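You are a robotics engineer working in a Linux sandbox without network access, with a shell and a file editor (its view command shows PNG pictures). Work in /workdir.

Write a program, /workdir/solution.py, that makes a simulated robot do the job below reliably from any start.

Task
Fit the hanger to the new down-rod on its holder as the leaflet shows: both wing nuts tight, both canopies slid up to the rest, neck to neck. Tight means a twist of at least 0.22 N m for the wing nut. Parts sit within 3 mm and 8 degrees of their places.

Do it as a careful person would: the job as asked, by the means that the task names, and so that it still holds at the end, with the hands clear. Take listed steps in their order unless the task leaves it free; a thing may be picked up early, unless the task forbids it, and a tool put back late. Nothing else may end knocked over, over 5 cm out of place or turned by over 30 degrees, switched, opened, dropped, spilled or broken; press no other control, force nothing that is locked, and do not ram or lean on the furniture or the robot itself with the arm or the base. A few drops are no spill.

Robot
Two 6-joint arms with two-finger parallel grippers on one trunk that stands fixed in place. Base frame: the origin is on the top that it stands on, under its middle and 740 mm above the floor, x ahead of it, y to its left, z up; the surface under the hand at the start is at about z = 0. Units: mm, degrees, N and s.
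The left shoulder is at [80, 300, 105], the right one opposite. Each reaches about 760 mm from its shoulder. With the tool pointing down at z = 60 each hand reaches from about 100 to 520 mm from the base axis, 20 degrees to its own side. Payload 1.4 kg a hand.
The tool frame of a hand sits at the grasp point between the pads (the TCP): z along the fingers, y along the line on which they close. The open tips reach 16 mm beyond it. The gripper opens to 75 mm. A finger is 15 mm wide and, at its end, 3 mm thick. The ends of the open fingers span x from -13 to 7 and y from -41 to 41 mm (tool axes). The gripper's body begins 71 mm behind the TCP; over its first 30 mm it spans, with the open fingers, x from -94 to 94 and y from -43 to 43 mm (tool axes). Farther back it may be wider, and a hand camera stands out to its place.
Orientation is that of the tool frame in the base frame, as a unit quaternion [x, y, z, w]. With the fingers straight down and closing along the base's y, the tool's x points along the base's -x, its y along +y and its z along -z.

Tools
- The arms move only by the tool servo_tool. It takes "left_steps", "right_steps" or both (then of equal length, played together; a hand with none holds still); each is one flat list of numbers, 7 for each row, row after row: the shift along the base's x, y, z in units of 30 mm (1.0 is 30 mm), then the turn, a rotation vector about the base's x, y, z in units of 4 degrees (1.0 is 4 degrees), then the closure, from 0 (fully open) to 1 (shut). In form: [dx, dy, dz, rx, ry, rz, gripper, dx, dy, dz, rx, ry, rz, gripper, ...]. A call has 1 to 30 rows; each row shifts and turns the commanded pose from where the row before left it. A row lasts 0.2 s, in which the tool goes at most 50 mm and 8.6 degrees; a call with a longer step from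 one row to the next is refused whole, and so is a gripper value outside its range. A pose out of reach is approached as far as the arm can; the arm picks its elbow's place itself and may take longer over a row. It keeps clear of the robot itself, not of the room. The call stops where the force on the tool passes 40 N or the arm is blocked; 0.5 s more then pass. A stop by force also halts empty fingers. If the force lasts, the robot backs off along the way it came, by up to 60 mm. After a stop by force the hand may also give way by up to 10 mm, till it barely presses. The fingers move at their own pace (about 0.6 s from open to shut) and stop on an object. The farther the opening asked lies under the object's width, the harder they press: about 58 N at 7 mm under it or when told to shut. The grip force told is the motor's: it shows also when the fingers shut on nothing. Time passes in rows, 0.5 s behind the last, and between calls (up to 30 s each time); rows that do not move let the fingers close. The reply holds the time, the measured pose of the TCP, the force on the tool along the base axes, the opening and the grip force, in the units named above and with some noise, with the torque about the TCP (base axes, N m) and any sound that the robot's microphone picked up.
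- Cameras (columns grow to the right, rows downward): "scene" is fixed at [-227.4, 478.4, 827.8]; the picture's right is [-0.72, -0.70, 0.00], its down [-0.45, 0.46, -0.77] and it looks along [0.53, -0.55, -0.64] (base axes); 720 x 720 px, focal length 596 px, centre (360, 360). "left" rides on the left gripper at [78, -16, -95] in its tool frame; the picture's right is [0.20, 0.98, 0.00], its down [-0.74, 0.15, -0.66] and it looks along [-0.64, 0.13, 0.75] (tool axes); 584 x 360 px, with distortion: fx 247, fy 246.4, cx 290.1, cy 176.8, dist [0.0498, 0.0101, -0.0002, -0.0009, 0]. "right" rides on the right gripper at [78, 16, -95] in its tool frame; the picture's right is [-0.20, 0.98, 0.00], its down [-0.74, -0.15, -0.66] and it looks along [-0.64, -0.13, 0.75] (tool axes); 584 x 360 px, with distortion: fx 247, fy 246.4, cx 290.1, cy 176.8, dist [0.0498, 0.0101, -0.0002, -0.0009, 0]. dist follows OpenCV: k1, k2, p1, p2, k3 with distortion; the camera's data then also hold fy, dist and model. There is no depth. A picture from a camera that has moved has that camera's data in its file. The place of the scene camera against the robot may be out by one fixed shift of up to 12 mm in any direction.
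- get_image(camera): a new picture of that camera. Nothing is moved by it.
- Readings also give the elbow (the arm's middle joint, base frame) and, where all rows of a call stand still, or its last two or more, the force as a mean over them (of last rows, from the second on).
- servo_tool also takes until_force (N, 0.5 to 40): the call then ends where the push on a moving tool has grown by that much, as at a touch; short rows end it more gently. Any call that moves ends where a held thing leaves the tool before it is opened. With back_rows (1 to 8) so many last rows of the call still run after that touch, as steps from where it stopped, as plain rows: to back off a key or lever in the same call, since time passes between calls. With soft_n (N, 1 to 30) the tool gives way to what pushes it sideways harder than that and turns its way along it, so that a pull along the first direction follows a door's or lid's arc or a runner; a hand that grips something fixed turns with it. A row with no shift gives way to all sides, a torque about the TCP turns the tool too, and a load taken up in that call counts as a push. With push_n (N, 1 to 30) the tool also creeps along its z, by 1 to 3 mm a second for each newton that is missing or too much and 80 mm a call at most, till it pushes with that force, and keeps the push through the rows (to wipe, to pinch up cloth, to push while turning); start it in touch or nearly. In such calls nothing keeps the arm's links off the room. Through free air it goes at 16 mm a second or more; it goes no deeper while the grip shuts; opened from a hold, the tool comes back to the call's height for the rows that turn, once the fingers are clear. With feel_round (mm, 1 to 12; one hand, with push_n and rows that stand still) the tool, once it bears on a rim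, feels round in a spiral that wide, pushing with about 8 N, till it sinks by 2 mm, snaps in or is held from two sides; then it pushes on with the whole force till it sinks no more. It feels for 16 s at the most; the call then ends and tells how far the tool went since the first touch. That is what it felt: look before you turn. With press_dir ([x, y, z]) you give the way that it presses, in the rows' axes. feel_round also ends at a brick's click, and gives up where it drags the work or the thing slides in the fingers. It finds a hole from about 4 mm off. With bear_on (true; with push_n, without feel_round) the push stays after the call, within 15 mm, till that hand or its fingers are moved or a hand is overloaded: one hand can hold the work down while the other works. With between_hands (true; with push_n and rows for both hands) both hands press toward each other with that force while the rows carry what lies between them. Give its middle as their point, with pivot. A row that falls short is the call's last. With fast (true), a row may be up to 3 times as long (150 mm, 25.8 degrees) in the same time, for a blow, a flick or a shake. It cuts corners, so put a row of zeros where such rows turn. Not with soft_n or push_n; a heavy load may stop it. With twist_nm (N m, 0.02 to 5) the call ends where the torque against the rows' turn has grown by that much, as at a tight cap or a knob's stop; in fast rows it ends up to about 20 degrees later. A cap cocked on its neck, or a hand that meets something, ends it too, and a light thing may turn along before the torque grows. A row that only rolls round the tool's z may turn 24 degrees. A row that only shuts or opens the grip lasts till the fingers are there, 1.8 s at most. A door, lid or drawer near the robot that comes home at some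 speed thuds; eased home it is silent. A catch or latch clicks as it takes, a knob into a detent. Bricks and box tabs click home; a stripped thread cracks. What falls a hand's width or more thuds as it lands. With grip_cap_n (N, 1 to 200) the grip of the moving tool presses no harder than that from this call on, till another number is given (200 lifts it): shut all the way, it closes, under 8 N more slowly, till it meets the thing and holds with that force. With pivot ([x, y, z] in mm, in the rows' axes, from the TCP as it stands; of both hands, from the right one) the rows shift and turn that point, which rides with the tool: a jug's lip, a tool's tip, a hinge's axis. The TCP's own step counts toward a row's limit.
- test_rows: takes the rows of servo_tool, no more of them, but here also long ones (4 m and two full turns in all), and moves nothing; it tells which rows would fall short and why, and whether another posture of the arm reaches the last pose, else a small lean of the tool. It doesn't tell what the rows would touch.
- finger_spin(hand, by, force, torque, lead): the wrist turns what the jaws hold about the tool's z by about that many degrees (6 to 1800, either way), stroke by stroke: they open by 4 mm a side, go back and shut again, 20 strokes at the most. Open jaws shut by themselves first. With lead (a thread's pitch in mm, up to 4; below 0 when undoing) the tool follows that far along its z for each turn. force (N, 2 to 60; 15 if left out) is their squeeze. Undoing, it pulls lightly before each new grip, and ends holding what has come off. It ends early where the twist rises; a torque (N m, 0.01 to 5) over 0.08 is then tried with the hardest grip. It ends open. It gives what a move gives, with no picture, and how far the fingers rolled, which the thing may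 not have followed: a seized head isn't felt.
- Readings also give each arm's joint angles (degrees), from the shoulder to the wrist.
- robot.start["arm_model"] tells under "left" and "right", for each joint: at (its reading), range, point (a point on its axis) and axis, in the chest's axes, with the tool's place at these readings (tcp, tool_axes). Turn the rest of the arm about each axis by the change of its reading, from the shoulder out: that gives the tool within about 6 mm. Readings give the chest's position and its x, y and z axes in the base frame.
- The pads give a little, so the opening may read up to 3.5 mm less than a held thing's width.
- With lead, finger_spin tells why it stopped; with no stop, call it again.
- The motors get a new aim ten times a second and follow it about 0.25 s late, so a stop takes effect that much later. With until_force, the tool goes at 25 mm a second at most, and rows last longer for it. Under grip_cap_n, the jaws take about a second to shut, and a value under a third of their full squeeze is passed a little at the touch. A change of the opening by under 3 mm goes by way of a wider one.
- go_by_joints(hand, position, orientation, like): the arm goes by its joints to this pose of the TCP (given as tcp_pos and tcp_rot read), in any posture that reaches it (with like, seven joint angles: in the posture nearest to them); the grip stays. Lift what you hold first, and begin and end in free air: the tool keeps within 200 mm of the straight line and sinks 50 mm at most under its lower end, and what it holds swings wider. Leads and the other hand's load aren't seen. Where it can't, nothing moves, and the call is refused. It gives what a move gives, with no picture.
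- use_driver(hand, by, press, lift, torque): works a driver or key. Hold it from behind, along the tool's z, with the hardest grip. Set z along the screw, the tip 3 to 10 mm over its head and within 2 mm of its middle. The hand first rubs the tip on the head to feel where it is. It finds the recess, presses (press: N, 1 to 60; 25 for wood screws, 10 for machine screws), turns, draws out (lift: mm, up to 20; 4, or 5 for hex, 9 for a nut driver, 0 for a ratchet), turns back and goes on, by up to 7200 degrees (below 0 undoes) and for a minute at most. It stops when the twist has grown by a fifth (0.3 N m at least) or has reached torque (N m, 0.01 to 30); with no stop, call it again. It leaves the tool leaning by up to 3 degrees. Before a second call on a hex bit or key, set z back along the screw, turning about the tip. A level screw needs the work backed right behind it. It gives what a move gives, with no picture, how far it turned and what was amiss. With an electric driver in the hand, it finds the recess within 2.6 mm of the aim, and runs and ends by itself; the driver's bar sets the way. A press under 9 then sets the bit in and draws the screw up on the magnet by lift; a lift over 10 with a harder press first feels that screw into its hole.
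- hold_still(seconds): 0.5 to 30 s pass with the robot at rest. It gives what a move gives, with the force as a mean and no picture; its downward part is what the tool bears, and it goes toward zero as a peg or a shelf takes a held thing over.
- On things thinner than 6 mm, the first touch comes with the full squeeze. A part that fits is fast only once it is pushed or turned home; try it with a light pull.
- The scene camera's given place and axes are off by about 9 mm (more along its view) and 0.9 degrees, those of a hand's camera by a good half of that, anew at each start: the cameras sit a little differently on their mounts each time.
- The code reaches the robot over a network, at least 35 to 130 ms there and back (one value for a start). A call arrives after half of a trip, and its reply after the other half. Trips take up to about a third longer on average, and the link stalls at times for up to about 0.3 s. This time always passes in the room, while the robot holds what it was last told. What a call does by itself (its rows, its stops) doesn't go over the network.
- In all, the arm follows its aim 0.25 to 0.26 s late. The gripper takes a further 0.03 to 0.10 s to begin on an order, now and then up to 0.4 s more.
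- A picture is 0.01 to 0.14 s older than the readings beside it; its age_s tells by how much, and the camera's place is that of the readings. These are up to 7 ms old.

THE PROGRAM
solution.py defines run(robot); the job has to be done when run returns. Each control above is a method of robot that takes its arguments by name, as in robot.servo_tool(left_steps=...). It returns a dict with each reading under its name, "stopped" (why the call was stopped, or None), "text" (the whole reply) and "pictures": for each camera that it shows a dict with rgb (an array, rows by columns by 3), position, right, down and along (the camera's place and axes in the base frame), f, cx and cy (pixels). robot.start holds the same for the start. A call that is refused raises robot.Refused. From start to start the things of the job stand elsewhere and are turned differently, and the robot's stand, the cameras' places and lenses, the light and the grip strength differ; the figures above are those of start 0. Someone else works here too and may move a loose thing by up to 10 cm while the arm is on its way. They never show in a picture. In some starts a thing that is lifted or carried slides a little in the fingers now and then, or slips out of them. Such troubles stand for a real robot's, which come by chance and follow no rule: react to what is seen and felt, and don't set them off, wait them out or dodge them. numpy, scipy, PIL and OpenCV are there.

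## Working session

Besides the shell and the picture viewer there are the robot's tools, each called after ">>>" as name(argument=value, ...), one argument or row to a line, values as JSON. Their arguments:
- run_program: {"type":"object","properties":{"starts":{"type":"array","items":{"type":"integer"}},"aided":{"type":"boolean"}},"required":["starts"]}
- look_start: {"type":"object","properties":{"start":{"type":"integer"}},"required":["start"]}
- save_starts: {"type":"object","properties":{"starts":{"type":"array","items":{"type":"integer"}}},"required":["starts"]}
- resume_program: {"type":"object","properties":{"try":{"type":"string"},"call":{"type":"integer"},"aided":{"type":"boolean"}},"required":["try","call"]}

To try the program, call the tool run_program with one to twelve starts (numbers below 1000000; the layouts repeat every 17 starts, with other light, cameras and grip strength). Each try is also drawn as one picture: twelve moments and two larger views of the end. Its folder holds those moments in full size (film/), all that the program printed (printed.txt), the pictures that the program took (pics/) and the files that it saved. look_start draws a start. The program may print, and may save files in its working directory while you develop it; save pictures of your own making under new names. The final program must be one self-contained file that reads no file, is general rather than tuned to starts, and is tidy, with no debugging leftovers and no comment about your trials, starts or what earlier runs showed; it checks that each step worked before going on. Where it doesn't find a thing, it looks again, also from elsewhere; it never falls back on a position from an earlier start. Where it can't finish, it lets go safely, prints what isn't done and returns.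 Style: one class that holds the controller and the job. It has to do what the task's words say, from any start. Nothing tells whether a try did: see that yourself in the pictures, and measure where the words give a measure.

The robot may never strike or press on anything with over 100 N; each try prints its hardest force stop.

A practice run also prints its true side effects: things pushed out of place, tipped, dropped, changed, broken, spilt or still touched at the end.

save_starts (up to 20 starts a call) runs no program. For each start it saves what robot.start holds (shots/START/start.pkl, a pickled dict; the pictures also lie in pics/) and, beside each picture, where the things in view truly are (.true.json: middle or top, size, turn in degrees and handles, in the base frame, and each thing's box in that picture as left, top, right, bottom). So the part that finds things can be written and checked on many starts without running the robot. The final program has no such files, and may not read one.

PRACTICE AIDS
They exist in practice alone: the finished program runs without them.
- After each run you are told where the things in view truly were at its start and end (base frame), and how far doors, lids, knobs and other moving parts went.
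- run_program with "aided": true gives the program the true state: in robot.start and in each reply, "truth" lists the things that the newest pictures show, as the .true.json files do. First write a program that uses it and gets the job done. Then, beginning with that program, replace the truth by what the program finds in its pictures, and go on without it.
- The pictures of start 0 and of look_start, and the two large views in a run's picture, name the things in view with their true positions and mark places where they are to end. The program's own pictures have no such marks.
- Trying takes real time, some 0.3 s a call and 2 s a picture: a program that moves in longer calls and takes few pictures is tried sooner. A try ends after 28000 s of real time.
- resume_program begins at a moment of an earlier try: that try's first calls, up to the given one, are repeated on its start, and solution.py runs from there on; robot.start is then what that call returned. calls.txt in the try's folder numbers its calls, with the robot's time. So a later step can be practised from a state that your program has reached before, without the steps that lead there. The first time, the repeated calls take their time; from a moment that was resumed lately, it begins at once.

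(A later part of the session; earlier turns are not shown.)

```bash
cd /workdir; cat src/d_planning.py; cat an/ckp.py; cat probe.py drive.py
```

```text
# --------------------------------------------------------------------------
# Clearance and paths
# --------------------------------------------------------------------------

UPPER_ARM = block(-40, 40, -50, 50, -40, 300)


def carried(frames, balls):
    """The middles of balls that ride with frames: (frames, balls, 3)."""
    return balls[:, :3] @ frames[:, :3, :3].transpose(0, 2, 1) + frames[:, None, :3, 3]


def gaps_to(solids, points, radii, beyond=60.0):
    """For each set of balls its least distance to the solids, up to beyond."""
    gaps = np.full(len(points), beyond)
    middles = points.mean(1)
    spans = (np.linalg.norm(points - middles[:, None], axis=2) + radii).max(1)
    near = distances(solids, middles) < spans + beyond
    for solid, sets in zip(solids[:, None], near):
        if sets.any():
            found = distances(solid, points[sets].reshape(-1, 3)).reshape(-1, len(radii))
            gaps[sets] = np.minimum(gaps[sets], (found - radii).min(1))
    return gaps


def clearance(root, joints, balls, solids, spare=0.0):
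    """The least gap of the arm and the tool's balls to the solids and the table; all but the fingertips keep spare."""
    frames = link_frames(root, np.atleast_2d(joints))
    low = balls[:, 2] > -30
    arm = np.concatenate([carried(frames[:, link], link_balls) for link, link_balls in LINK_BALLS], 1)
    groups = [(carried(frames[:, 6], balls[part]), balls[part, 3]) for part in (low, ~low)]
    groups.append((arm, np.concatenate([link_balls[:, 3] for _, link_balls in LINK_BALLS])))
    gaps = [np.minimum(gaps_to(solids, points, radii), (points[..., 2] - radii).min(1))
            for points, radii in groups]
    upper_arm = np.linalg.inv(frames[:, 1]) @ frames[:, 6]
    own = gaps_to(UPPER_ARM, carried(upper_arm, balls[~low]), balls[~low, 3])
    return np.minimum(gaps[0], np.min([*gaps[1:], own], 0) - spare)


def arm_solids(frames):
    return np.concatenate([moved(UPPER_ARM, frames[1]), block(-100, 35, -50, 50, -40, 285, frames[2]),
                           block(-80, 45, -60, 60, -40, 110, frames[3]), block(-100, 105, -65, 65, -200, TIP, frames[6])])


def through(postures, step=2.5):
    """Postures in small steps along straight lines in joint space."""
    path = [np.array(postures[:1])]
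    for start, end in zip(postures, postures[1:]):
        count = int(np.abs((end - start) * [1, 1, 1, 0.6, 0.6, 0.35]).max() / step) + 1
        path.append(np.linspace(start, end, count + 1)[1:])
    return np.concatenate(path)


def way_out(root, joints, balls, solids):
    """The posture a short straight way off along which the gap to everything grows most."""
    shifts = unit(lattice((-1, 0, 1), (-1, 0, 1), (0.1, 0.5, 2)))[:, None] * np.array([[8], [20], [40], [60]])
    postures = joints_for(root, all_shifted(np.tile(tool_at(root, joints), (*shifts.shape[:2], 1, 1)), shifts))
    gaps = clearance(root, postures.reshape(-1, 6), balls, solids).reshape(shifts.shape[:2])
    return postures[(gaps @ [4, 3, 2, 1] + 20 * np.minimum(joint_margin(postures).min(1), 3)).argmax(), -1]


def free_path(root, start, goal, balls, solids, wanted, offsets):
    """A path in joint space that keeps the wanted gap, or near its ends the gap that these have; else None.

    The joints' limits lie off their nominal places by the offsets.
    """
    ends = np.minimum(clearance(root, [start, goal], balls, solids) - 1, wanted)
    chance, exits = np.random.default_rng(0), []
    for attempt in range(200):
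        if attempt == 7:
            exits = [way_out(root, joints, balls, solids) for joints in (start, goal)]
        first, last = exits or (start, goal)
        if attempt < 14:
            lift = np.array([0, -4.0 * (attempt % 7), 0, 0, 0, 0])
            vias = [first + lift, last + lift]
        else:
            spread = np.array([8, 14, 14, 16, 10, 15]) * (0.5 + attempt / 130)
            vias = [first + share * (last - first) + chance.normal([0, -20, 8, 0, 0, 0], spread)
                    for share in np.sort(chance.uniform(-0.2, 1.2, 2)).clip(0, 1)]
            if attempt % 2:
                first, last = [start, goal] + chance.normal([0, -4, 1, 0, 0, 0], [1.5, 2, 2, 2, 0, 0], (2, 6))
        vias = np.clip([first, *vias, last], JOINT_LOW + offsets + 2, JOINT_HIGH + offsets - 2)
        path = through([start, *vias, goal] if attempt else [start, goal])
        places = tool_at(root, path)[:, :3, 3]
        need = np.minimum(ends[:, None] + 0.2 * np.linalg.norm(places - places[[0, -1], None], axis=2), wanted).min(0)
        need -= np.abs(need) * 0.6 * min(1, attempt // 20 / 5)
        if all((clearance(root, path[k::4], balls, solids) >= need[k::4]).all() for k in (2, 0, 1, 3) if k < len(path)):
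            return path
    return None


def between(start, end, count):
    """Poses along the straight line from start, which is left out, to end."""
    step = difference(end, start)
    return np.array([nudged(start, step * (k + 1) / count) for k in range(count)])


# --------------------------------------------------------------------------
# Grasps
# --------------------------------------------------------------------------


def grasps_of(kind, frame):
    """Tool poses that pinch the part where it lies, and the width of each."""
    if kind.holds:
        tools, widths = frame @ np.array([hold for hold, _ in kind.holds]), np.array([width for _, width in kind.holds])
        return tools[tools[:, 2, 2] < -0.2], widths[tools[:, 2, 2] < -0.2]
    pinches = kind.pinches[np.abs(kind.pinches[:, 3:6] @ frame[2, :3]) < 0.72]
    points, closing = apply(frame, pinches[:, :3]), pinches[:, 3:6] @ frame[:3, :3].T
    down = unit(closing * closing[:, 2:] - Z)
    tools = np.tile(np.eye(4), (len(TILTS), len(pinches), 1, 1))
    for tool, tilt in zip(tools, TILTS):
        tool[:, :3, :3] = np.stack([np.cross(closing, down), closing, down], -1) @ turn(Y, -tilt)
        pads = {depth: pad_point(tilt, depth) for depth in set(pinches[:, 7])}
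        tool[:, :3, 3] = points - np.einsum("nij,nj->ni", tool[:, :3, :3], [pads[depth] for depth in pinches[:, 7]])
    return tools.reshape(-1, 4, 4), np.tile(pinches[:, 6], len(TILTS))


def awkward_grasps(kind, frame, chance, count=40000):
    """Tool poses in any attitude whose pads cover two opposite points of the part, at the cost of being askew.

    Each comes with a lead: the direction in the tool's frame along which the hand moves in.
    """
    pinches = kind.all_pinches[chance.integers(len(kind.all_pinches), size=count)]
    across = pinches[:, 3:6] @ frame[:3, :3].T
    closing = unit(across + chance.normal(0, 0.25, (count, 3)) * chance.uniform(size=(count, 1)) ** 0.5)
    aside = unit(np.cross(closing, chance.normal(-Z, 0.6, (count, 3))))
    tools = np.tile(np.eye(4), (count, 1, 1))
    tools[:, :3, :3] = np.stack([aside, closing, np.cross(aside, closing)], -1)
    pads = chance.uniform([-8, 0, 6], [3.5, 0, 14.5], (count, 3))
    tools[:, :3, 3] = apply(frame, pinches[:, :3]) - np.einsum("nij,nj->ni", tools[:, :3, :3], pads)
    half = np.einsum("ni,nij->nj", across, tools[:, :3, :3]) * pinches[:, 6:7] / 2
    x, _, z = np.array([pads - half, pads + half]).transpose(2, 0, 1)
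    cover = np.min([TIP - z, PAD[-1, 1] - x, 0.7 * (x - np.interp(z, PAD[:, 0], PAD[:, 2]))], (0, 1))
    skew = np.degrees(np.arccos((across * closing).sum(1).clip(-1, 1)))
    swing = np.radians(chance.choice([0, 0, -20, 20, -40, 40], count))
    leads = np.c_[np.sin(swing), np.zeros(count), np.cos(swing)]
    keep = (cover > 1.5) & (skew < 27) & ((tools[:, 2, :3] * leads).sum(1) < -0.3)
    costs = (skew / 14) ** 2 + np.maximum(4 - cover, 0) / 1.5 + swing ** 2 + pinches[:, :3] ** 2 @ [1e-3, 1e-3, 0]
    return Record(tools=tools[keep], widths=pinches[keep, 6], leads=leads[keep], costs=costs[keep])


def all_shifted(frames, shifts):
    frames = np.array(frames)
    frames[..., :3, 3] += shifts
    return frames


def backed(tools, distance, leads=Z):
    """Tool poses drawn back along the fingers, or along another direction of their own."""
    return all_shifted(tools, -distance * np.einsum("...ij,...j->...i", tools[..., :3, :3], leads))


def visits(tools, away=None, leads=Z):
    """The stages through which a hand comes to these poses and leaves them, each with the gap wanted there."""
    lifted = all_shifted(tools, 2.5 * Z)
    last = backed(tools, 25, leads) if away is None else all_shifted(tools, away)
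    return [(lifted, 2.5), (backed(lifted, 10, leads), 8), (backed(tools, 40, leads), 15), (last, 10)]


def cheapest(plans):
    return min(filter(None, plans), key=lambda plan: plan.cost, default=None)


def fits_between(kind, frame, tool, opening, lead, solids):
    """Whether the open fingers pass the part on their way in, and the part passes the solids on its way out."""
    surface = apply(frame, kind.surface)
    steps = np.array([backed(tool, distance, lead) for distance in (0, 6, 14, 25)])
    return (gaps_to_surface(surface, steps, gripper_balls("left", opening)).min() > 2
            and slides_freely(surface, steps[:, :3, 3] - tool[:3, 3], solids))


def gaps_to_surface(surface, tools, balls):
    gaps = cKDTree(surface).query(carried(tools, balls), distance_upper_bound=25)[0] - balls[:, 3]
    return gaps.min(1)


def slides_freely(surface, shifts, solids):
    """Whether a part, shifted so, comes no nearer to the solids than it is, or than a hair."""
    dragged = np.concatenate([surface[::8] + shift for shift in shifts])
    return distances(solids, dragged).min() > min(distances(solids, surface[::8]).min(), 2) - 1


def shoving_poses(kind, frame, way, opening):
    """Tool poses just behind the part from which both fingertips push it along the level way."""
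    surface, balls, tools = apply(frame, kind.surface), gripper_balls("left", opening)[:2 * len(FINGER_BALLS)], []
    for side, tilt, height in lattice((-1, 1), (-30, -15, 0, 15, 30, 45), (3, 6)):
        tool = pinching(frame[:3, 3] * [1, 1, 0] + height * Z, side * np.cross(Z, way), -Z, tilt, 0)
        line = all_shifted([tool] * 40, -2.0 * np.arange(40)[:, None] * way)
        near = np.flatnonzero(gaps_to_surface(surface, line, balls) < 4)
        if height < surface[:, 2].max() - 4 and 0 < len(near) and near[-1] < 39:
            tools.append(line[near[-1] + 1])
    return np.reshape(tools, (-1, 4, 4))


def is_pinched(kind, grip, width):
    """Whether both pads still cover a part at this pose in the tool's frame."""
    x, y, z = apply(grip, kind.surface).T
    covered = (z < TIP + 3) & (z > -15) & (x < PAD[-1, 1] + 2) & (x > np.interp(z, PAD[:, 0], PAD[:, 2]) - 2)
    return all((covered & (np.abs(y - side * width / 2) < 3)).any() for side in (-1, 1))
from common import *
import os; os.chdir('/workdir/tmp')
import probe,fake
from probe import *
def at_ck(run,n):
    s=HangerFitter(fake.Fake(int(run.split('start')[1])%17)); s.__dict__.update(unsave(f'/workdir/runs/{run}/ck{n:04d}.pk')); s.say=lambda *a:print('  ',*a); return s
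def blockers(s,arm,tool,balls,solids):
    root=s.root(arm); j,c=s.reach_costs(arm,tool[None]); fr=link_frames(root,j)
    P=np.r_[apply(tool,balls[:,:3]),np.concatenate([carried(fr[:,l],b)[0] for l,b in LINK_BALLS])]; R=np.r_[balls[:,3],np.concatenate([b[:,3] for l,b in LINK_BALLS])]
    d=distances(solids,P)-R; m=np.unravel_index(d.argmin(),d.shape); tb=(P[:,2]-R)
    return f'c{c[0]:.1f} sol{m[0]} at {solids[m[0],:3].round()} ball{m[1]}/{len(balls)} {balls[min(m[1],len(balls)-1)].round()} d{d.min():.1f} table {tb.min():.1f} j {j[0].round()}'
import sys; sys.path.insert(0,'/workdir')
from lib import *
import resource,pickle,json,glob,os,re,time
np.set_printoptions(linewidth=200,suppress=True,precision=2)
LS=[-150,150,-250,150,150,50,0,-450,50,150,-400,-100,-100,150,50,-250,50]
def start_no(): return int(re.search(r'start(\d+)',os.getcwd()).group(1))
def origin(k): return np.array([460-50*(k%17==10),LS[k%17]+164,0.])
def truth_of(k):
    T={}
    for f in glob.glob(f'/workdir/shots/{k%17}/pics/*.true.json'):
        for t in json.load(open(f))['things']: T[(t['name'],tuple(t['centre']))]=t
    return [t for t in T.values() if 'size' in t and 'plug' not in t['name'] and 'leaflet' not in t['name']]
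KIND={'hanger bolt':BOLT,'hanger strap':STRAP,'brass bush':BUSH,'new down-rod':ROD,'rubber reel':REEL,'wide washer':WASHER,'wing nut':NUT,'new canopy':CANOPY}
KINDS_BY={k.name:k for k in KIND.values()}
def true_things(k):
    out=[]
    for t in truth_of(k):
        kind=KIND[t['name']]; plain=t['tilt'] in ((90,) if kind is CANOPY else (0,1))
        out.append(Record(kind=kind,frame=pose(np.array(t['centre'])-origin(k)+[0,0,{ROD:.5}.get(0,0)] if 0 else np.array(t['centre'])-origin(k),turn(Z,t['yaw']+30*(kind is BOLT))),spread=spread_of(2,2,.7,.5,.5,2),plain=plain,done=False,staged=False))
    for t in out:
        if t.kind is CANOPY and not t.plain: t.frame=pose(t.frame[:3,3],t.frame[:3,:3]@turn(Y,56.7*SIGN.get(k%17,1)))
    return out
SIGN={}
class Counter:
    def __init__(s,robot,n=0): s.r=robot; s.n=n; s.start=robot.start; s.Refused=getattr(robot,'Refused',Exception); s.texts=open('texts.txt','a'); s.truth={}
    def __getattr__(s,name):
        def f(**k):
            s.n+=1; r=getattr(s.r,name)(**k)
            for t in r.get('truth') or []: s.truth[(t['name'],tuple(t.get('centre',())))]=t
            if r.get('truth'): json.dump(list(s.truth.values()),open('truth.json','w'))
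            if name!='get_image': s.texts.write(f'#{s.n} {name} { {a:(b if "steps" not in a else len(b)//7) for a,b in k.items()} }\n{r.get("text")}\n'); s.texts.flush()
            return r
        return f
class Pk(pickle.Pickler):
    def persistent_id(s,o): return o.name if isinstance(o,Record) and hasattr(o,'pinches') else 'Y' if o is Y else None
class Unpk(pickle.Unpickler):
    def persistent_load(s,n): return Y if n=='Y' else KINDS_BY[n]
def save(o,f):
    with open(f,'wb') as h: Pk(h).dump(o)
def unsave(f):
    with open(f,'rb') as h: return Unpk(h).load()
class Dev(HangerFitter):
    def __init__(s,robot):
        s.logf=open('log.txt','a'); s.t0=time.process_time()
        if robot.start.get('time_s',0)>0.5:
            src,n=open('/workdir/resume.txt').read().split(); s.__dict__.update(unsave(f'/workdir/runs/{src}/ck{int(n):04d}.pk')); s.robot=Counter(robot,int(n)); s.resumed=True; s.upgrade()
        else: s.resumed=False; super().__init__(Counter(robot))
    def upgrade(s):
        if 'fitted' not in s.__dict__:
            done=[t for t in s.things if t.done]; s.fitted=[None]*13
            for k,st in enumerate(STEPS):
                c=[t for t in done if t.kind is st.kind]
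                if c: s.fitted[k]=min(c,key=lambda t:np.linalg.norm(t.frame[:3,3]-st.targets[0].frames[0][:3,3])); done=[t for t in done if t is not s.fitted[k]]
            for t in s.things: t.moves=t.replans=0; t.hanging=False; t.plan=getattr(t,'plan',None)
            s.misses,s.upset,s.setbacks,s.last_seen=[],False,0,None; s.__dict__.pop('bolts'); s.__dict__.pop('rod')
            for a in s.arms.values(): a.expected=a.reading; a.trimming=.5; a.lens=lens_of(s.robot.get_image(camera=a.name)['pictures'][a.name])
    def note(s,reply):
        super().note(reply)
        if reply.get('time_s',0)>2500: raise RuntimeError('time cap')
    def get_ready(s):
        if not s.resumed: super().get_ready(); s.say('stand',s.errors[:3]+np.r_[origin(start_no())[:2],0])
    def trim(s,arm):
        root=ROOTS[arm.name]; unit_sag=gravity_torques(arm.joints,[(6,1.0,arm.load.grip[:3,3] if arm.load else np.zeros(3))])
        with open('sag.txt','a') as f: print(json.dumps([s.robot.n,arm.name,arm.load.thing.kind.name if arm.load else '',difference(arm.reading,arm.expected).round(2).tolist(),(arm.joints-joints_for(root,arm.expected)).round(3).tolist(),unit_sag.round(3).tolist(),arm.way.tolist()]),file=f)
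        super().trim(arm)
    def say(s,*a):
        a=[round(float(x),2) if isinstance(x,(float,np.floating)) else x for x in a]
        print(f'#{s.robot.n} t{s.reply.get("time_s",0):.0f} c{time.process_time()-s.t0:.0f}',*a,file=s.logf,flush=True)
    def checkpoint(s,tag=''):
        d={k:v for k,v in s.__dict__.items() if k not in('robot','logf','t0','resumed','last','fits','views')}; d['reply']={k:v for k,v in s.reply.items() if k!='pictures'}
        save(d,'ck%04d.pk'%s.robot.n); s.say('CHECKPOINT',tag,'rss',resource.getrusage(resource.RUSAGE_SELF).ru_maxrss//1024)
    def look(s,arm):
        v=super().look(arm); v.n=s.robot.n; v.hand=arm.name; s.keep(v); s.say('look',arm.name[0],int(v.anchored),v.found.share,int(v.found.total),v.found.loose); return v
    def keep(s,v):
        arm=s.arms[v.hand]
        save(Record(jpg=cv2.imencode('.png',v.rgb)[1],lens=v.lens,camera=v.camera,tool=v.tool,width=v.width,hand=v.hand,n=v.n,anchored=v.anchored,things=s.things,load=arm.load,links={h:link_frames(s.root(a),s.posture(a)) for h,a in s.arms.items()},stand=s.stand()),'v%04d.pk'%v.n)
    def refine(s,arm,thing,view,*a,**k):
        f=thing.frame; ok=super().refine(arm,thing,view,*a,**k); s.say('  refine',thing.kind.name,ok,s.last.share,int(s.last.total),difference(s.last.frame,f),thing.frame[:3,3]); s.keep(view); return ok
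    def refine_grip(s,arm,view,*a,**k):
        f=arm.load.grip; ok=super().refine_grip(arm,view,*a,**k); s.say('  grip',ok,[(round(x.share,2),int(x.total)) for x in s.fits].__repr__().replace('np.float64',''),difference(arm.load.grip,f),'sd',np.linalg.norm(arm.load.spread,axis=1)); s.keep(view); return ok
import sys; sys.path.insert(0,'/workdir')
from probe import *
import traceback
def run(robot):
    s=Dev(robot); k=start_no(); s.troubles=0; s.patience=8
    try: s.do_job(); s.say('END')
    except Exception: s.say(traceback.format_exc()); print(traceback.format_exc()[-300:])
    print('fitted',sum(map(bool,s.fitted)),'troubles',s.troubles)
```

```bash
cd /workdir; cat src/b_models.py
```

```text
# --------------------------------------------------------------------------
# Solids (boxes and upright cylinders) for clearance checks
# --------------------------------------------------------------------------


def block(x0, x1, y0, y1, z0, z1, frame=np.eye(4), is_round=False):
    """One row: middle, axes, half sizes and whether it is round about its z."""
    low, high = np.array([x0, y0, z0], float), np.array([x1, y1, z1], float)
    return np.r_[apply(frame, (low + high) / 2), frame[:3, :3].T.ravel(), np.abs(high - low) / 2, is_round][None]


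def drum(radius, low, high, frame=np.eye(4)):
    return block(-radius, radius, -radius, radius, low, high, frame, True)


def moved(solids, frame):
    axes = solids[:, 3:12].reshape(-1, 3, 3) @ frame[:3, :3].T
    return np.c_[apply(frame, solids[:, :3]), axes.reshape(-1, 9), solids[:, 12:]]


def distances(solids, points):
    """Signed distances (solids, points)."""
    axes = solids[:, 3:12].reshape(-1, 3, 3).astype(np.float32)
    local = np.abs(axes @ points.T.astype(np.float32) - axes @ solids[:, :3, None].astype(np.float32))
    is_round = solids[:, 15] > 0
    local[is_round, 0] = np.hypot(local[is_round, 0], local[is_round, 1])
    local[is_round, 1] = -1e3
    local -= solids[:, 12:15, None].astype(np.float32)
    return np.sqrt((np.maximum(local, 0) ** 2).sum(1)) + np.minimum(local.max(1), 0)


def screened(solids, eyes, points):
    """Whether any solid, taken as a box, stands between each eye and each point: (eyes, points)."""
    hidden = np.zeros((len(eyes), len(points)), bool)
    for solid in solids.astype(np.float32):
        start, end = (((places - solid[:3]) @ solid[3:12].reshape(3, 3).T).astype(np.float32) for places in (eyes, points))
        pace = 1 / (end - start[:, None] + 1e-4)
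        first, second = ((side * solid[12:15] - start[:, None]) * pace for side in (-1, 1))
        enter, leave = np.minimum(first, second).max(2), np.maximum(first, second).min(2)
        hidden |= (enter < leave) & (enter < 1) & (leave > 0)
    return hidden


def beads(start, end, radius, count):
    return np.c_[np.linspace(start, end, count), np.full(count, radius)]


# --------------------------------------------------------------------------
# The gripper, in the tool's frame
# --------------------------------------------------------------------------

TIP = 16.0
OPEN = 75.0
# Sections of a finger: z, front x, back x, inner and outer face from the jaw's plane.
FINGER = np.array([[-56, 6.2, -86.0, 4.3, 24.0], [-44, 5.8, -63.0, 3.2, 20.9], [-32, 5.8, -47.9, 1.9, 15.9],
                   [-20, 5.7, -36.5, 1.1, 10.8], [-8, 5.4, -25.2, 0.0, 6.8], [4, 5.55, -15.9, 0.0, 4.7],
                   [12, 5.4, -9.1, 0.0, 3.4], [TIP, 5.1, -4.6, 0.0, 2.8]])
# The finger as it touches things: the pad's back corner stands out.
PAD = np.minimum(FINGER, [np.inf, np.inf, -10, np.inf, np.inf])
BODY_BALLS = np.concatenate([
    beads([-84, -36, -78], [-4, -36, -78], 16, 4), beads([-84, 36, -78], [-4, 36, -78], 16, 4),
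    beads([-84, 0, -78], [-4, 0, -78], 16, 4), beads([-44, 0, -105], [-44, 0, -175], 36, 3),
    [[-80, 0, -105, 22]], beads([0, 0, -135], [55, 0, -115], 15, 3)])
LINK_BALLS = ((1, beads([0, 0, 170], [0, 0, 264], 48, 3)), (2, beads([-60, 0, 40], [-60, 0, 245], 42, 5)),
              (3, beads([-40, 0, 10], [0, 0, 74], 42, 3)))


def finger_mesh(width):
    fingers = []
    for side in (-1, 1):
        rings = []
        for z, front, back, inner, outer in FINGER:
            low, high = sorted((side * (width / 2 + inner), side * (width / 2 + outer)))
            rings.append(ring([[back, low], [front, low], [front, high], [back, high]], z))
        fingers.append(loft(rings + [rings[-1] * 0 + rings[-1].mean(0)], HAND))
    return joined(*fingers)


def gripper_mask(view, tool, width):
    """Where the gripper covers its own camera's picture."""
    mask = np.zeros(view.rgb.shape[:2], np.uint8)
    roots = [box(-60, 8, *sorted((side * width / 2, side * (width / 2 + 27))), -68, -47) for side in (-1, 1)]
    for quad in project(view, apply(tool, joined(finger_mesh(width), *roots).quads)):
        cv2.fillConvexPoly(mask, np.round(quad.clip(-2000, 2000) * 8).astype(np.int32), 1, shift=3)
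    mask[int(project(view, apply(tool, [[-5, -40, -60], [-5, 40, -60]]))[:, 1].min()) - 12:] = 1
    return cv2.dilate(mask, cv2.getStructuringElement(cv2.MORPH_ELLIPSE, (5, 5)))


def finger_balls():
    """Balls (x, y from the jaw's plane, z, radius) over one finger."""
    balls = []
    for z in (TIP, 13, 10, 6, 2, -3, -9, -16, -24, -33, -44, -56, -64):
        front, back, inner, outer = (np.interp(z, PAD[:, 0], column) for column in PAD.T[1:])
        count = int((front - back) / (4 + (TIP - z) / 5)) + 2
        balls += [beads([back, y, z], [front, y, z], max(0, -z - 3) / 16, count) for y in (inner, outer)]
    return np.concatenate(balls)


FINGER_BALLS = finger_balls()


def gripper_balls(hand, width):
    finger = FINGER_BALLS + [0, width / 2, 0, 0]
    camera = [[85, -18 if hand == "left" else 18, -103, 20]]
    return np.concatenate([finger, finger * [1, -1, 1, 1], BODY_BALLS, camera])


# --------------------------------------------------------------------------
# The bench, in a frame on the table under the holder's outer pocket
# --------------------------------------------------------------------------

PITCH = 64.0
HOLDER_TOP = 40.0
POCKET_DEPTH = 5.5
REST_END = -221.0


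def plate_with_hole(x, y0, y1, low, high, hole, floor, material):
    """A block of half width x with an upright hole down to the floor; the hole's outline starts towards +x."""
    middle, count = hole.mean(0), len(hole)
    corners = np.array([[x, middle[1]], [x, y1], [-x, y1], [-x, middle[1]], [-x, y0], [x, y0], [x, middle[1]]])
    marks = np.round(np.array([0, 0.14, 0.36, 0.5, 0.64, 0.86, 1]) * count)
    rim = np.stack([np.interp(np.arange(count), marks, column) for column in corners.T], 1)
    rings = [ring(hole, low), ring(rim, low), ring(rim, high), ring(hole, high), ring(hole, floor)]
    return loft(rings + [ring(rim, low) if floor == low else ring(hole * 0 + middle, floor)], material)


def bench_models():
    """The mesh and the solids of the holder, the tray, the racks and the peg board."""
    boxes = [(-26, 26, -207, -92, 0, 8), (-26, 26, REST_END, -207, 0, 43), (-174.8, 70, 86.1, 236.1, 0, 8),
             (-143, -127, -214, 46, 0, 3), (-168.3, -152.5, -505, -315, 0, 3), (65, 78, -632, -448, 0, 77.5)]
    meshes = [plate_with_hole(26, low, high, 0, HOLDER_TOP, circle(9, 6) + [0, y], HOLDER_TOP - 0.1, WOOD)
              for y, low, high in ((0, -32, 26), (-PITCH, -92, -32))]
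    meshes[0].materials[-6:] = OTHER
    solids = [block(-26, 26, -92, 26, 0, HOLDER_TOP)]
    for side in (-1, 1):
        boxes += [(*sorted((side * 10.5, side * 20)), REST_END, -207, 43, 54),
                  (-166.8, -133, 157.1 + side * 38, 165.1 + side * 38, 8, 16),
                  (-179.3, -141.5, -418 + side * 95.4, -402 + side * 95.4, 0, 8)]
        boxes += [(x, x + 7.6, -418 + side * 95.4, -402 + side * 95.4, 8, 16) for x in (-179.3, -149.1)]
        boxes += [(-151, -119, -88 + side * y, -80 + side * y, 0, 12) for y in (48, 92)]
        cup, peg = pose((39.5, 161.1 + side * 38, 0)), pose((65, -540 + side * 54, 52), turn(Y, -81))
        meshes += [placed(tube(12, 8.8, 8, 11.5, WOOD, 16), cup),
                   placed(lathe([(8.5, 0), (8.5, 56), (0, 56)], WOOD, 16), peg)]
        solids += [drum(12, 0, 11.5, cup), drum(9, 0, 57, peg)]
    solids += [block(*sizes) for sizes in boxes]
    return joined(*meshes, *[box(*sizes) for sizes in boxes]), np.concatenate(solids)


BENCH_MESH, WOODEN_SOLIDS = bench_models()
# The leaflet on its stand, the wall with its window, and the test board with its lamp, motor and leads.
ROOM_SOLIDS = np.concatenate([
    block(-4, 25, -215, 215, 0, 305, pose((66, -157, 76), turn(Y, 21))), block(120, 275, -340, 26, 76, 200),
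    block(55, 275, -380, 66, 58, 80), block(66, 275, -365, -325, 0, 60), block(66, 275, 11, 51, 0, 60),
    block(270, 400, -1200, 1200, 0, 900), block(198, 275, -1200, 330, 142, 182), block(240, 275, -1200, 330, 180, 900),
    block(5, 242, 379, 1200, 0, 13), drum(25, 0, 114, pose((31, 404, 0))), drum(101, 0, 74, pose((152, 478, 0))),
    block(60, 175, 455, 600, 0, 175), block(5, 80, 430, 1200, 0, 90), block(60, 275, 590, 1200, 0, 400),
    block(-255, -35, 320, 1200, 0, 14)])
BENCH_SOLIDS = np.r_[WOODEN_SOLIDS, ROOM_SOLIDS]
ROBOT_SOLIDS = np.concatenate([drum(55, 0, 60), block(-120, 35, -35, 35, 0, 1000)]
                              + [drum(60, 0, 150, pose((60, y, 0))) for y in (-300, 300)]
                              + [block(20, 100, y - 102, y + 102, 0, 5) for y in (-300, 300)])


# --------------------------------------------------------------------------
# The parts, each in a frame at its middle with z along its bore or shank
# --------------------------------------------------------------------------


def bolt_mesh():
    return joined(lathe([(0, -21), (7.45, -21), (7.45, -16.1), (0, -16.1)], STEEL, 6),
                  lathe([(3.85, -16.1), (3.85, 20.1), (3.1, 20.9), (0, 20.9)], STEEL, 14))


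def strap_mesh():
    halves = [plate_with_hole(12.9, *sorted((0, side * 47)), -1.3, 1.3, circle(4.55, 16) + [0, side * PITCH / 2],
                              -1.3, STEEL) for side in (-1, 1)]
    return placed(joined(*halves), pose(rotation=turn(Z, 90)))


def reel_mesh():
    return lathe([(6.9, -8.6), (20.1, -8.6), (20.1, -7.6), (15.6, -2), (15.6, 2), (20.1, 7.6), (20.1, 8.6),
                  (6.9, 8.6), (6.9, -8.6), (20.1, -8.6)], RUBBER, 28)


def nut_mesh():
    edge = np.array([[7.3, -7.8], [18.4, 0.1], [19.3, 5.7], [17.2, 8.8], [12.1, 8.2], [5.9, -0.7]])
    middle = edge * 0 + edge.mean(0)
    wing = loft([ring(middle, -1.8), ring(edge, -1.8), ring(edge, 1.8), ring(middle, 1.8)], BRASS)
    return joined(tube(7.55, 4.3, -8.7, -0.4, BRASS, 18),
                  *[placed(wing, pose(rotation=turn(Z, angle) @ turn(X, 90))) for angle in (0, 180)])


def rod_mesh():
    radius, meshes = 9.35, []
    for x in (-ROD_HOLE, ROD_HOLE):
        flat = circle(4.25, 14)
        rim = np.c_[flat + [x, 0], np.sqrt(radius ** 2 - flat[:, 1] ** 2) + 0.05]
        hole = loft([rim, rim * 0 + [x, 0, radius + 0.3]], OTHER)
        hole.edges = np.stack([rim, np.roll(rim, -1, 0)], 1)
        out, inward = unit(hole.edges.mean(1) * [0, 1, 1]), unit([x, 0, radius] - hole.edges.mean(1))
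        hole.sides = np.stack([unit(out + 0.35 * inward), unit(out - 0.35 * inward)], 1)
        meshes += [hole, placed(hole, pose(rotation=turn(X, 180)))]
    return joined(placed(tube(radius, 8.4, -150.2, 150.2, BROWN), pose(rotation=turn(Y, 90))), *meshes)


DOME = [(13.7, -8.4), (27.6, -2), (35.2, 6.1), (39.35, 17.2), (40, 21)]
CANOPY_PROFILE = np.array([(10.4, -26), (13.7, -26), *DOME, (40, 25.5), (38.35, 25.5),
                           *[(radius - 1.6, z + 1) for radius, z in DOME[:0:-1]], (10.4, -6.9), (10.4, -26), (13.7, -26)])
TILTS = np.arange(-37.5, 60.1, 7.5)


def pad_point(tilt, depth):
    """The point of the pad that lies depth above the finger's lowest point, with the camera tilted down by tilt."""
    aside, _, down = turn(Y, -tilt)
    corners = np.array([[PAD[-1, 1], 0, TIP], [PAD[-1, 2], 0, TIP]])
    low, high = corners[np.argsort(-corners @ down)]
    share = min(0.5, 0.45 * depth / max((low - high) @ down, 1e-6))
    return ((low + share * (high - low)) @ aside) * aside + (low @ down - depth) * down


def pinching(point, closing, down, tilt, depth):
    """The tool pose that comes along down, tilted about the closing direction, and reaches depth past the point."""
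    return pose(point, np.c_[np.cross(closing, down), closing, down] @ turn(Y, -tilt)) @ pose(-pad_point(tilt, depth))


def canopy_mesh():
    band = lathe([(38.8, 20), (40.15, 20), (40.15, 23.05), (38.8, 23.05)], BRASS, 36)
    return joined(lathe(CANOPY_PROFILE, BROWN, 36), band)


def canopy_holds():
    """Tool poses in the canopy's frame that pinch its rim or its neck and keep clear of the rest, with their widths."""
    wall = cKDTree(np.concatenate([np.linspace(a, b, 12) for a, b in zip(CANOPY_PROFILE, CANOPY_PROFILE[1:])]))
    holds = []
    for side, tilt in ((side, tilt) for side in (-1, 1) for tilt in TILTS):
        rim = pinching((39.2, -side * np.interp(tilt, (0, 60), (-2, 5)), 20), side * X, -Z, tilt, 4.5)
        necks = [(pinching((0, 0, z), side * Y, -X, tilt, depth), 27.0, (30, 39)) for z, depth in ((-21.5, 7), (-18, 4))]
        for tool, width, openings in [(rim, 3.0, (15,))] + necks:
            balls = np.concatenate([gripper_balls("left", opening) for opening in openings])
            x, y, z = apply(tool, balls[:, :3]).T
            if (wall.query(np.c_[np.hypot(x, y), z])[0] - balls[:, 3]).min() > (2.5 if tool is rim else 1.1):
                holds += [(pose(rotation=turn(Z, angle)) @ tool, width) for angle in range(0, 360, 15)]
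    return holds


def pinches_round(heights, width, depths, count=24):
    """Pinches (point, closing direction, width, depth of the fingertips under the point) across a round part."""
    return [[0, 0, z, *direction, 0, width, depth] for z in heights for direction in circle(1, count) for depth in depths]


def kind_of(name, mass, mesh, solids, balls, pinches, turns, flips, rests, spare=(), holds=(), slack=9, force=200,
            contrast=1.0):
    """turns and flips give the part's symmetry; rests are its tilts about x and y when it lies on a flat top.

    Spare pinches serve only to fetch it out of an awkward place.
    """
    rotations = [turn(Z, angle) @ turn(X, flip) for angle in np.arange(turns) * 360 / turns for flip in (0, 180)[:1 + flips]]
    corners = np.unique(mesh.quads.reshape(-1, 3).round(2), axis=0)
    rests = [turn([*tilt, 0]) for tilt in rests]
    return Record(name=name, mass=mass, mesh=mesh, solids=np.concatenate(solids), balls=np.array(balls, float),
                  corners=corners, surface=surface_points(mesh, 3000), pinches=np.reshape(pinches, (-1, 8)), all_pinches=np.array([*pinches, *spare], float),
                  holds=list(holds), slack=slack, force=force, contrast=contrast, turns=turns, flips=flips,
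                  radius=np.linalg.norm(corners, axis=1).max(),
                  symmetries=np.array([pose(rotation=rotation) for rotation in rotations]),
                  rests=[pose((0, 0, -(corners @ rest[2]).min()), rest) for rest in rests])


def thing_of(kind, frame, spread):
    """A part as it is known to lie, with what has been done to it."""
    return Record(kind=kind, frame=frame, spread=spread, moves=0, replans=0, pushes=0, hanging=False, plan=None)


def unspun(kind, frame, like):
    """The frame of a round part, turned about its bore to be as near as can be to the other frame."""
    if kind.turns <= 6:
        return frame
    return pose(frame[:3, 3], turn_onto(like[:3, 2], frame[:3, 2]) @ like[:3, :3])


def nearest_rest(kind, frame):
    """How a part that is let go at this frame is likely to come to lie on the mat."""
    rests = np.concatenate([rest @ kind.symmetries for rest in kind.rests])
    rest = rests[(rests[:, 2, :3] @ frame[2, :3]).argmax()]
    return pose((*frame[:2, 3], rest[2, 3]), turn_onto(frame[:3, :3] @ rest[2, :3], Z) @ frame[:3, :3])


ROD_HOLE = 135.2
ALONG_X = pose(rotation=turn(Y, 90))
BOLT = kind_of("bolt", 0.015, bolt_mesh(), [drum(7.5, -21, -16), drum(4, -16, 21)], beads(-14 * Z, 14 * Z, 8, 3),
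               pinches_round((2, 10), 7.8, (3.5, 9)), 6, False, [(0, 0), (94.2, 0)],
               spare=pinches_round((-8, 17), 7.8, (3.5,)))
STRAP = kind_of("strap", 0.03, strap_mesh(), [block(-47, 47, -13, 13, -1.5, 1.5)],
                np.r_[beads([-45, -11, 0], [45, -11, 0], 3, 9), beads([-45, 11, 0], [45, 11, 0], 3, 9)],
                [[x, 0, 0, 0, side, 0, 26, 1.4] for x in (-14, -7, 0, 7, 14) for side in (-1, 1)], 2, True, [(0, 0)],
                spare=[[x, 0, 0, 0, side, 0, 26, 1.4] for x in (-35, -28, -21, 21, 28, 35) for side in (-1, 1)])
BUSH = kind_of("bush", 0.01, tube(6.4, 4.45, -9.1, 9.1, BRASS, 18), [drum(6.5, -9.3, 9.3)], beads(-4 * Z, 4 * Z, 8, 2),
               pinches_round((0,), 13, (2, 5)), 24, True, [(0, 0), (90, 0)],
               spare=pinches_round((-5, 5), 13, (2,)) + 6 * [[0, 0, 0, 0, 0, side, 18.4, 2] for side in (-1, 1)])
ROD = kind_of("rod", 0.08, rod_mesh(), [drum(9.5, -150, 150, ALONG_X)], beads(-145 * X, 145 * X, 10.5, 22),
              [[x, 0, 0, 0, *direction, 19, 6] for x in (-75, -55, -35, 35, 55, 75) for direction in circle(1, 24)],
              2, True, [(0, 0)], spare=[[0, 0, 0, 0, *direction, 19, 6] for direction in circle(1, 24)])
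REEL = kind_of("reel", 0.015, reel_mesh(), [drum(20, -9, 9)], np.c_[ring(circle(12, 8), 0), np.full(8, 11)],
               pinches_round((0,), 40, (8,)), 24, True, [(0, 0), (90, 0)], contrast=0.55,
               spare=pinches_round((-5, 5), 40, (3,))
               + [[*place, 0, 0, 0, side, 17.2, 3] for place in circle(13, 8) for side in (-1, 1)])
WASHER = kind_of("washer", 0.005, tube(11.95, 4.45, -0.8, 0.8, STEEL), [drum(12, -1, 1)],
                 np.c_[ring(circle(10, 8), 0), np.full(8, 2.5)], pinches_round((0,), 24, (0.9,)), 24, True, [(0, 0)],
                 force=12)
NUT = kind_of("wing nut", 0.01, nut_mesh(), [drum(7.5, -9, -0.5), block(-19.5, 19.5, -2, 2, -4, 9)],
              [[0, 0, -3, 8], [-13, 0, 3, 7], [13, 0, 3, 7]],
              [[0, 0, -4.5, 0, side, 0, 15, 3] for side in (-1, 1)]
              + [[0, 0, -4.5, side, 0, 0, 38.6, 3] for side in (-1, 1)], 2, False, [(0, 0), (123, 0), (90, 0)],
              spare=[[x, 0, 3.5, 0, side, 0, 3.6, 3] for x in (-14, 14) for side in (-1, 1)]
              + [[0, 0, 4, side, 0, 0, 38.6, 3] for side in (-1, 1)])
CANOPY = kind_of("canopy", 0.05, canopy_mesh(),
                 [drum(13.7, -26, -8), drum(24, -8, -3.5), drum(32, -3.5, 3), drum(40, 3, 26)],
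                 np.r_[np.c_[ring(circle(25, 10), 12), np.full(10, 17)], [[0, 0, -14, 17]]],
                 [], 24, False, [(0, 0), (56.7, 0), (180, 0)], holds=canopy_holds(), slack=12,
                 spare=pinches_round((-22, -17), 27, (3,))
                 + [[*39.2 * out, 23.5, *side * out, 0, 3, 3] for out in circle(1, 36) for side in (-1, 1)])
KINDS = (CANOPY, ROD, STRAP, REEL, WASHER, BOLT, NUT, BUSH)


# --------------------------------------------------------------------------
# The leaflet's steps
# --------------------------------------------------------------------------

LEAD = 1.25
BOLT_TOP = 76.5
ROD_HEIGHT = 52.5
ROD_END = -PITCH - ROD_HOLE - 150.2
NUT_HEIGHT = 76.0


def target_of(frames, entry=0.0, marks=((0, 0, 0),), bolts=(), way=-Z, approach=18.0, sweep=0, care=1.0,
              any_way_round=True):
    """Where a part goes: it meets its place entry before home, going along way; marks are the mouths of its bores."""
    return Record(frames=frames, entry=entry, marks=np.array(marks, float), bolts=bolts, way=way, approach=approach,
                  sweep=sweep, care=care, any_way_round=any_way_round)


def on_mat(frames, any_way_round=True):
    return target_of(frames, care=0, any_way_round=any_way_round)


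def in_pocket(bolt):
    floor = HOLDER_TOP - POCKET_DEPTH
    return target_of([pose((0, -PITCH * bolt, floor + 21))], POCKET_DEPTH, [(0, -PITCH * bolt, floor)])


def over_bolts(bolts, bottom, height, aside=0.0):
    marks = np.array([(0, -PITCH * bolt, bottom) for bolt in bolts])
    return target_of([pose(marks.mean(0) + (0, aside, height / 2), turn(Z, 90))], BOLT_TOP - bottom, marks, bolts)


def on_thread(bolt, sweep):
    frames = [pose((0, -PITCH * bolt, NUT_HEIGHT), turn(Z, yaw)) for yaw in range(0, 180, 15)]
    bottom = NUT_HEIGHT - 8.7
    return target_of(frames, BOLT_TOP - bottom, [(0, -PITCH * bolt, bottom)], (bolt,), sweep=sweep, care=0.3)


def on_rod(rim_first, home=True):
    """A canopy's place on the rod: home, or only so far on that it hangs safely."""
    middle = (REST_END - 25.6 - 52 * (not rim_first)) if home else ROD_END + (38 if rim_first else 8)
    mouth = middle + (-6.9 if rim_first else 26)
    frame = pose((0, middle, ROD_HEIGHT), turn(X, -90 if rim_first else 90))
    return target_of([frame], mouth - ROD_END, [(0, mouth, ROD_HEIGHT)], way=Y, approach=45 if rim_first else 18, care=0.5)


STEPS = [Record(name=name, kind=kind, targets=targets) for name, kind, targets in (
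    ("the outer bolt", BOLT, [in_pocket(0)]),
    ("the inner bolt", BOLT, [in_pocket(1)]),
    ("the lower strap", STRAP, [over_bolts((0, 1), HOLDER_TOP, 3)]),
    ("the bush", BUSH, [over_bolts((0,), 43, 18.6)]),
    ("the rod", ROD, [over_bolts((1,), 43, 19, -ROD_HOLE)]),
    ("the reel", REEL, [over_bolts((0,), 43, 18)]),
    ("the upper strap", STRAP, [over_bolts((0, 1), 62, 3)]),
    ("the outer washer", WASHER, [over_bolts((0,), 65.3, 2)]),
    ("the inner washer", WASHER, [over_bolts((1,), 65.3, 2)]),
    ("the inner wing nut", NUT, [on_thread(1, sweep) for sweep in (150, 120, 105)]),
    ("the outer wing nut", NUT, [on_thread(0, sweep) for sweep in (150, 120, 105)]),
    ("the first canopy", CANOPY, [on_rod(True), on_rod(True, home=False)]),
    ("the second canopy", CANOPY, [on_rod(False), on_rod(False, home=False)]))]
```

```bash
cd /workdir; grep -n "TROUBLE" runs/023_start683/log.txt | cut -c1-140; grep -n "robot's body" runs/023_start683/texts.txt | head -3 | cut -c1-400; grep -l "robot's body\|robot itself" runs/02*/texts.txt; for f in runs/02[123]*/texts.txt; do grep -h -o "stopped in row [0-9]*: [^.;]*" $f; done | sed 's/row [0-9]*//' | sed 's/[0-9.]\+/N/g' | sort | uniq -c
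```

```text
233:#244 t477 c93 TROUBLE Trouble the rod lies badly in the fingers
649:#743 t1386 c159 TROUBLE Trouble the hand was stopped
651:#745 t1388 c159 TROUBLE Trouble the hand was stopped
653:#747 t1390 c159 TROUBLE Trouble the hand was stopped
655:#749 t1392 c159 TROUBLE Trouble the hand was stopped
657:#751 t1394 c159 TROUBLE Trouble the hand was stopped
659:#753 t1395 c159 TROUBLE Trouble the hand was stopped
661:#755 t1397 c159 TROUBLE Trouble the hand was stopped
663:#757 t1399 c159 TROUBLE Trouble the hand was stopped
11740:right hand out of reach, approached as far as the arm can: row 3 (row 3: the arm would meet the robot's body; short by 6.0 mm and 0.0 degrees)
11785:right hand out of reach, approached as far as the arm can: row 1 (row 1: the arm would meet the robot's body; short by 7.0 mm and 1.0 degrees)
11830:right hand out of reach, approached as far as the arm can: row 1 (row 1: the arm would meet the robot's body; short by 7.0 mm and 1.0 degrees)
runs/023_start683/texts.txt
```

```bash
cd /workdir; sed -n 1,236p src/a_geometry.py | grep -n "def \|^[A-Z_]* = " | cut -c1-170; sed -n '/^def link_frames/,/^def gravity_torques/p' src/a_geometry.py
```

```text
23:def unit(v):
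28:def turn(axis, degrees=1.0):
33:def turn_of(matrix):
38:def turn_onto(a, b):
47:def angle_between(a, b):
51:def wrap(angle, period=360.0):
55:def heading(v):
59:def pose(position=(0, 0, 0), rotation=None):
67:def inverse(frame):
71:def apply(frame, points):
75:def shifted(frame, shift):
79:def turned(frame, rotation, about=None):
84:def nudged(frame, step):
89:def difference(target, frame):
98:HANDS = ("left", "right")
99:ROOTS = {"left": pose((60, 300, 105)), "right": pose((60, -300, 105))}
100:JOINT_AXES = np.array([Z, Y, Y, Y, X, Z])
101:JOINT_SPINS = np.cross(np.eye(3), JOINT_AXES[:, None])
102:JOINT_STEPS = np.array([[0, 0, 0], [20, 0, 0], [0, 0, 264], [-60, 0, 245], [0, 0, 73.6], [0, 0, 0]], float)
103:WRIST_TO_TOOL = np.array([44.0, 0.0, 166.7])
104:JOINT_LOW = np.array([-148.0, -88.0, 30.0, -88.0, -88.0, -118.0])
105:JOINT_HIGH = np.array([148.0, 118.0, 175.0, 88.0, 88.0, 118.0])
106:LINK_MASSES = ((1, 1.4, (0, 0, 130)), (2, 1.0, (-55, 0, 125)), (3, 0.45, (-20, 0, 60)),
108:DOWN = np.diag([-1.0, 1.0, -1.0])
111:def link_frames(root, joints):
123:def tool_at(root, joints):
127:def joints_for(root, tool):
150:def joint_margin(joints):
154:def gravity_torques(joints, masses=LINK_MASSES):
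171:def loft(rings, material):
187:def joined(*meshes):
191:def placed(mesh, frame):
197:def ring(outline, z):
201:def circle(radius, count, start=0.0):
206:def lathe(profile, material, count=24, start=0.0):
211:def tube(outer, inner, low, high, material, count=24):
216:def prism(bottom, top, material):
226:def box(x0, x1, y0, y1, z0, z1, material=WOOD):
231:def surface_points(mesh, count):
def link_frames(root, joints):
    """For postures (..., 6): the frames (..., 7, 4, 4) of the six links and, last, of the tool."""
    angles = np.radians(joints)[..., None, None]
    links = np.tile(np.eye(4), np.shape(joints) + (1, 1))
    links[..., :3, :3] += np.sin(angles) * JOINT_SPINS + (1 - np.cos(angles)) * (JOINT_SPINS @ JOINT_SPINS)
    links[..., :3, 3] = JOINT_STEPS
    frames = [root]
    for joint in range(6):
        frames.append(frames[-1] @ links[..., joint, :, :])
    return np.stack(frames[1:] + [frames[-1] @ pose(WRIST_TO_TOOL)], -3)


def tool_at(root, joints):
    return link_frames(root, joints)[..., -1, :, :]


def joints_for(root, tool):
    """Joint angles for tool poses (..., 4, 4); out of reach, the elbow's angle falls below its range."""
    tool = inverse(root) @ tool
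    axes = tool[..., :3, :3]
    wrist = tool[..., :3, 3] - axes @ WRIST_TO_TOOL
    base = np.arctan2(wrist[..., 1], wrist[..., 0])
    cos, sin = np.cos(base)[..., None], np.sin(base)[..., None]
    ahead = cos * axes[..., 0, :] + sin * axes[..., 1, :]
    aside = cos * axes[..., 1, :] - sin * axes[..., 0, :]
    pitch = np.arctan2(ahead[..., 2], axes[..., 2, 2]) % (2 * np.pi)
    yaw = -np.arcsin(np.clip(aside[..., 2], -1, 1))
    roll = np.arctan2(aside[..., 0], aside[..., 1])
    link = JOINT_STEPS[4, 2]
    reach = np.hypot(wrist[..., 0], wrist[..., 1]) - JOINT_STEPS[1, 0] - link * np.sin(pitch)
    height = wrist[..., 2] - link * np.cos(pitch)
    upper, fore = JOINT_STEPS[2, 2], np.linalg.norm(JOINT_STEPS[3])
    cosine = (reach ** 2 + height ** 2 - upper ** 2 - fore ** 2) / (2 * upper * fore)
    bend = np.arccos(np.clip(cosine, -1, 1))
    shoulder = np.arctan2(reach, height) - np.arctan2(fore * np.sin(bend), upper + fore * np.cos(bend))
    elbow = bend + np.arctan2(-JOINT_STEPS[3, 0], JOINT_STEPS[3, 2])
    return np.degrees(np.stack([base, shoulder, elbow, pitch - shoulder - elbow, yaw, roll], -1))


def joint_margin(joints):
    return np.minimum(joints - JOINT_LOW, JOINT_HIGH - joints).min(-1)


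def gravity_torques(joints, masses=LINK_MASSES):
```

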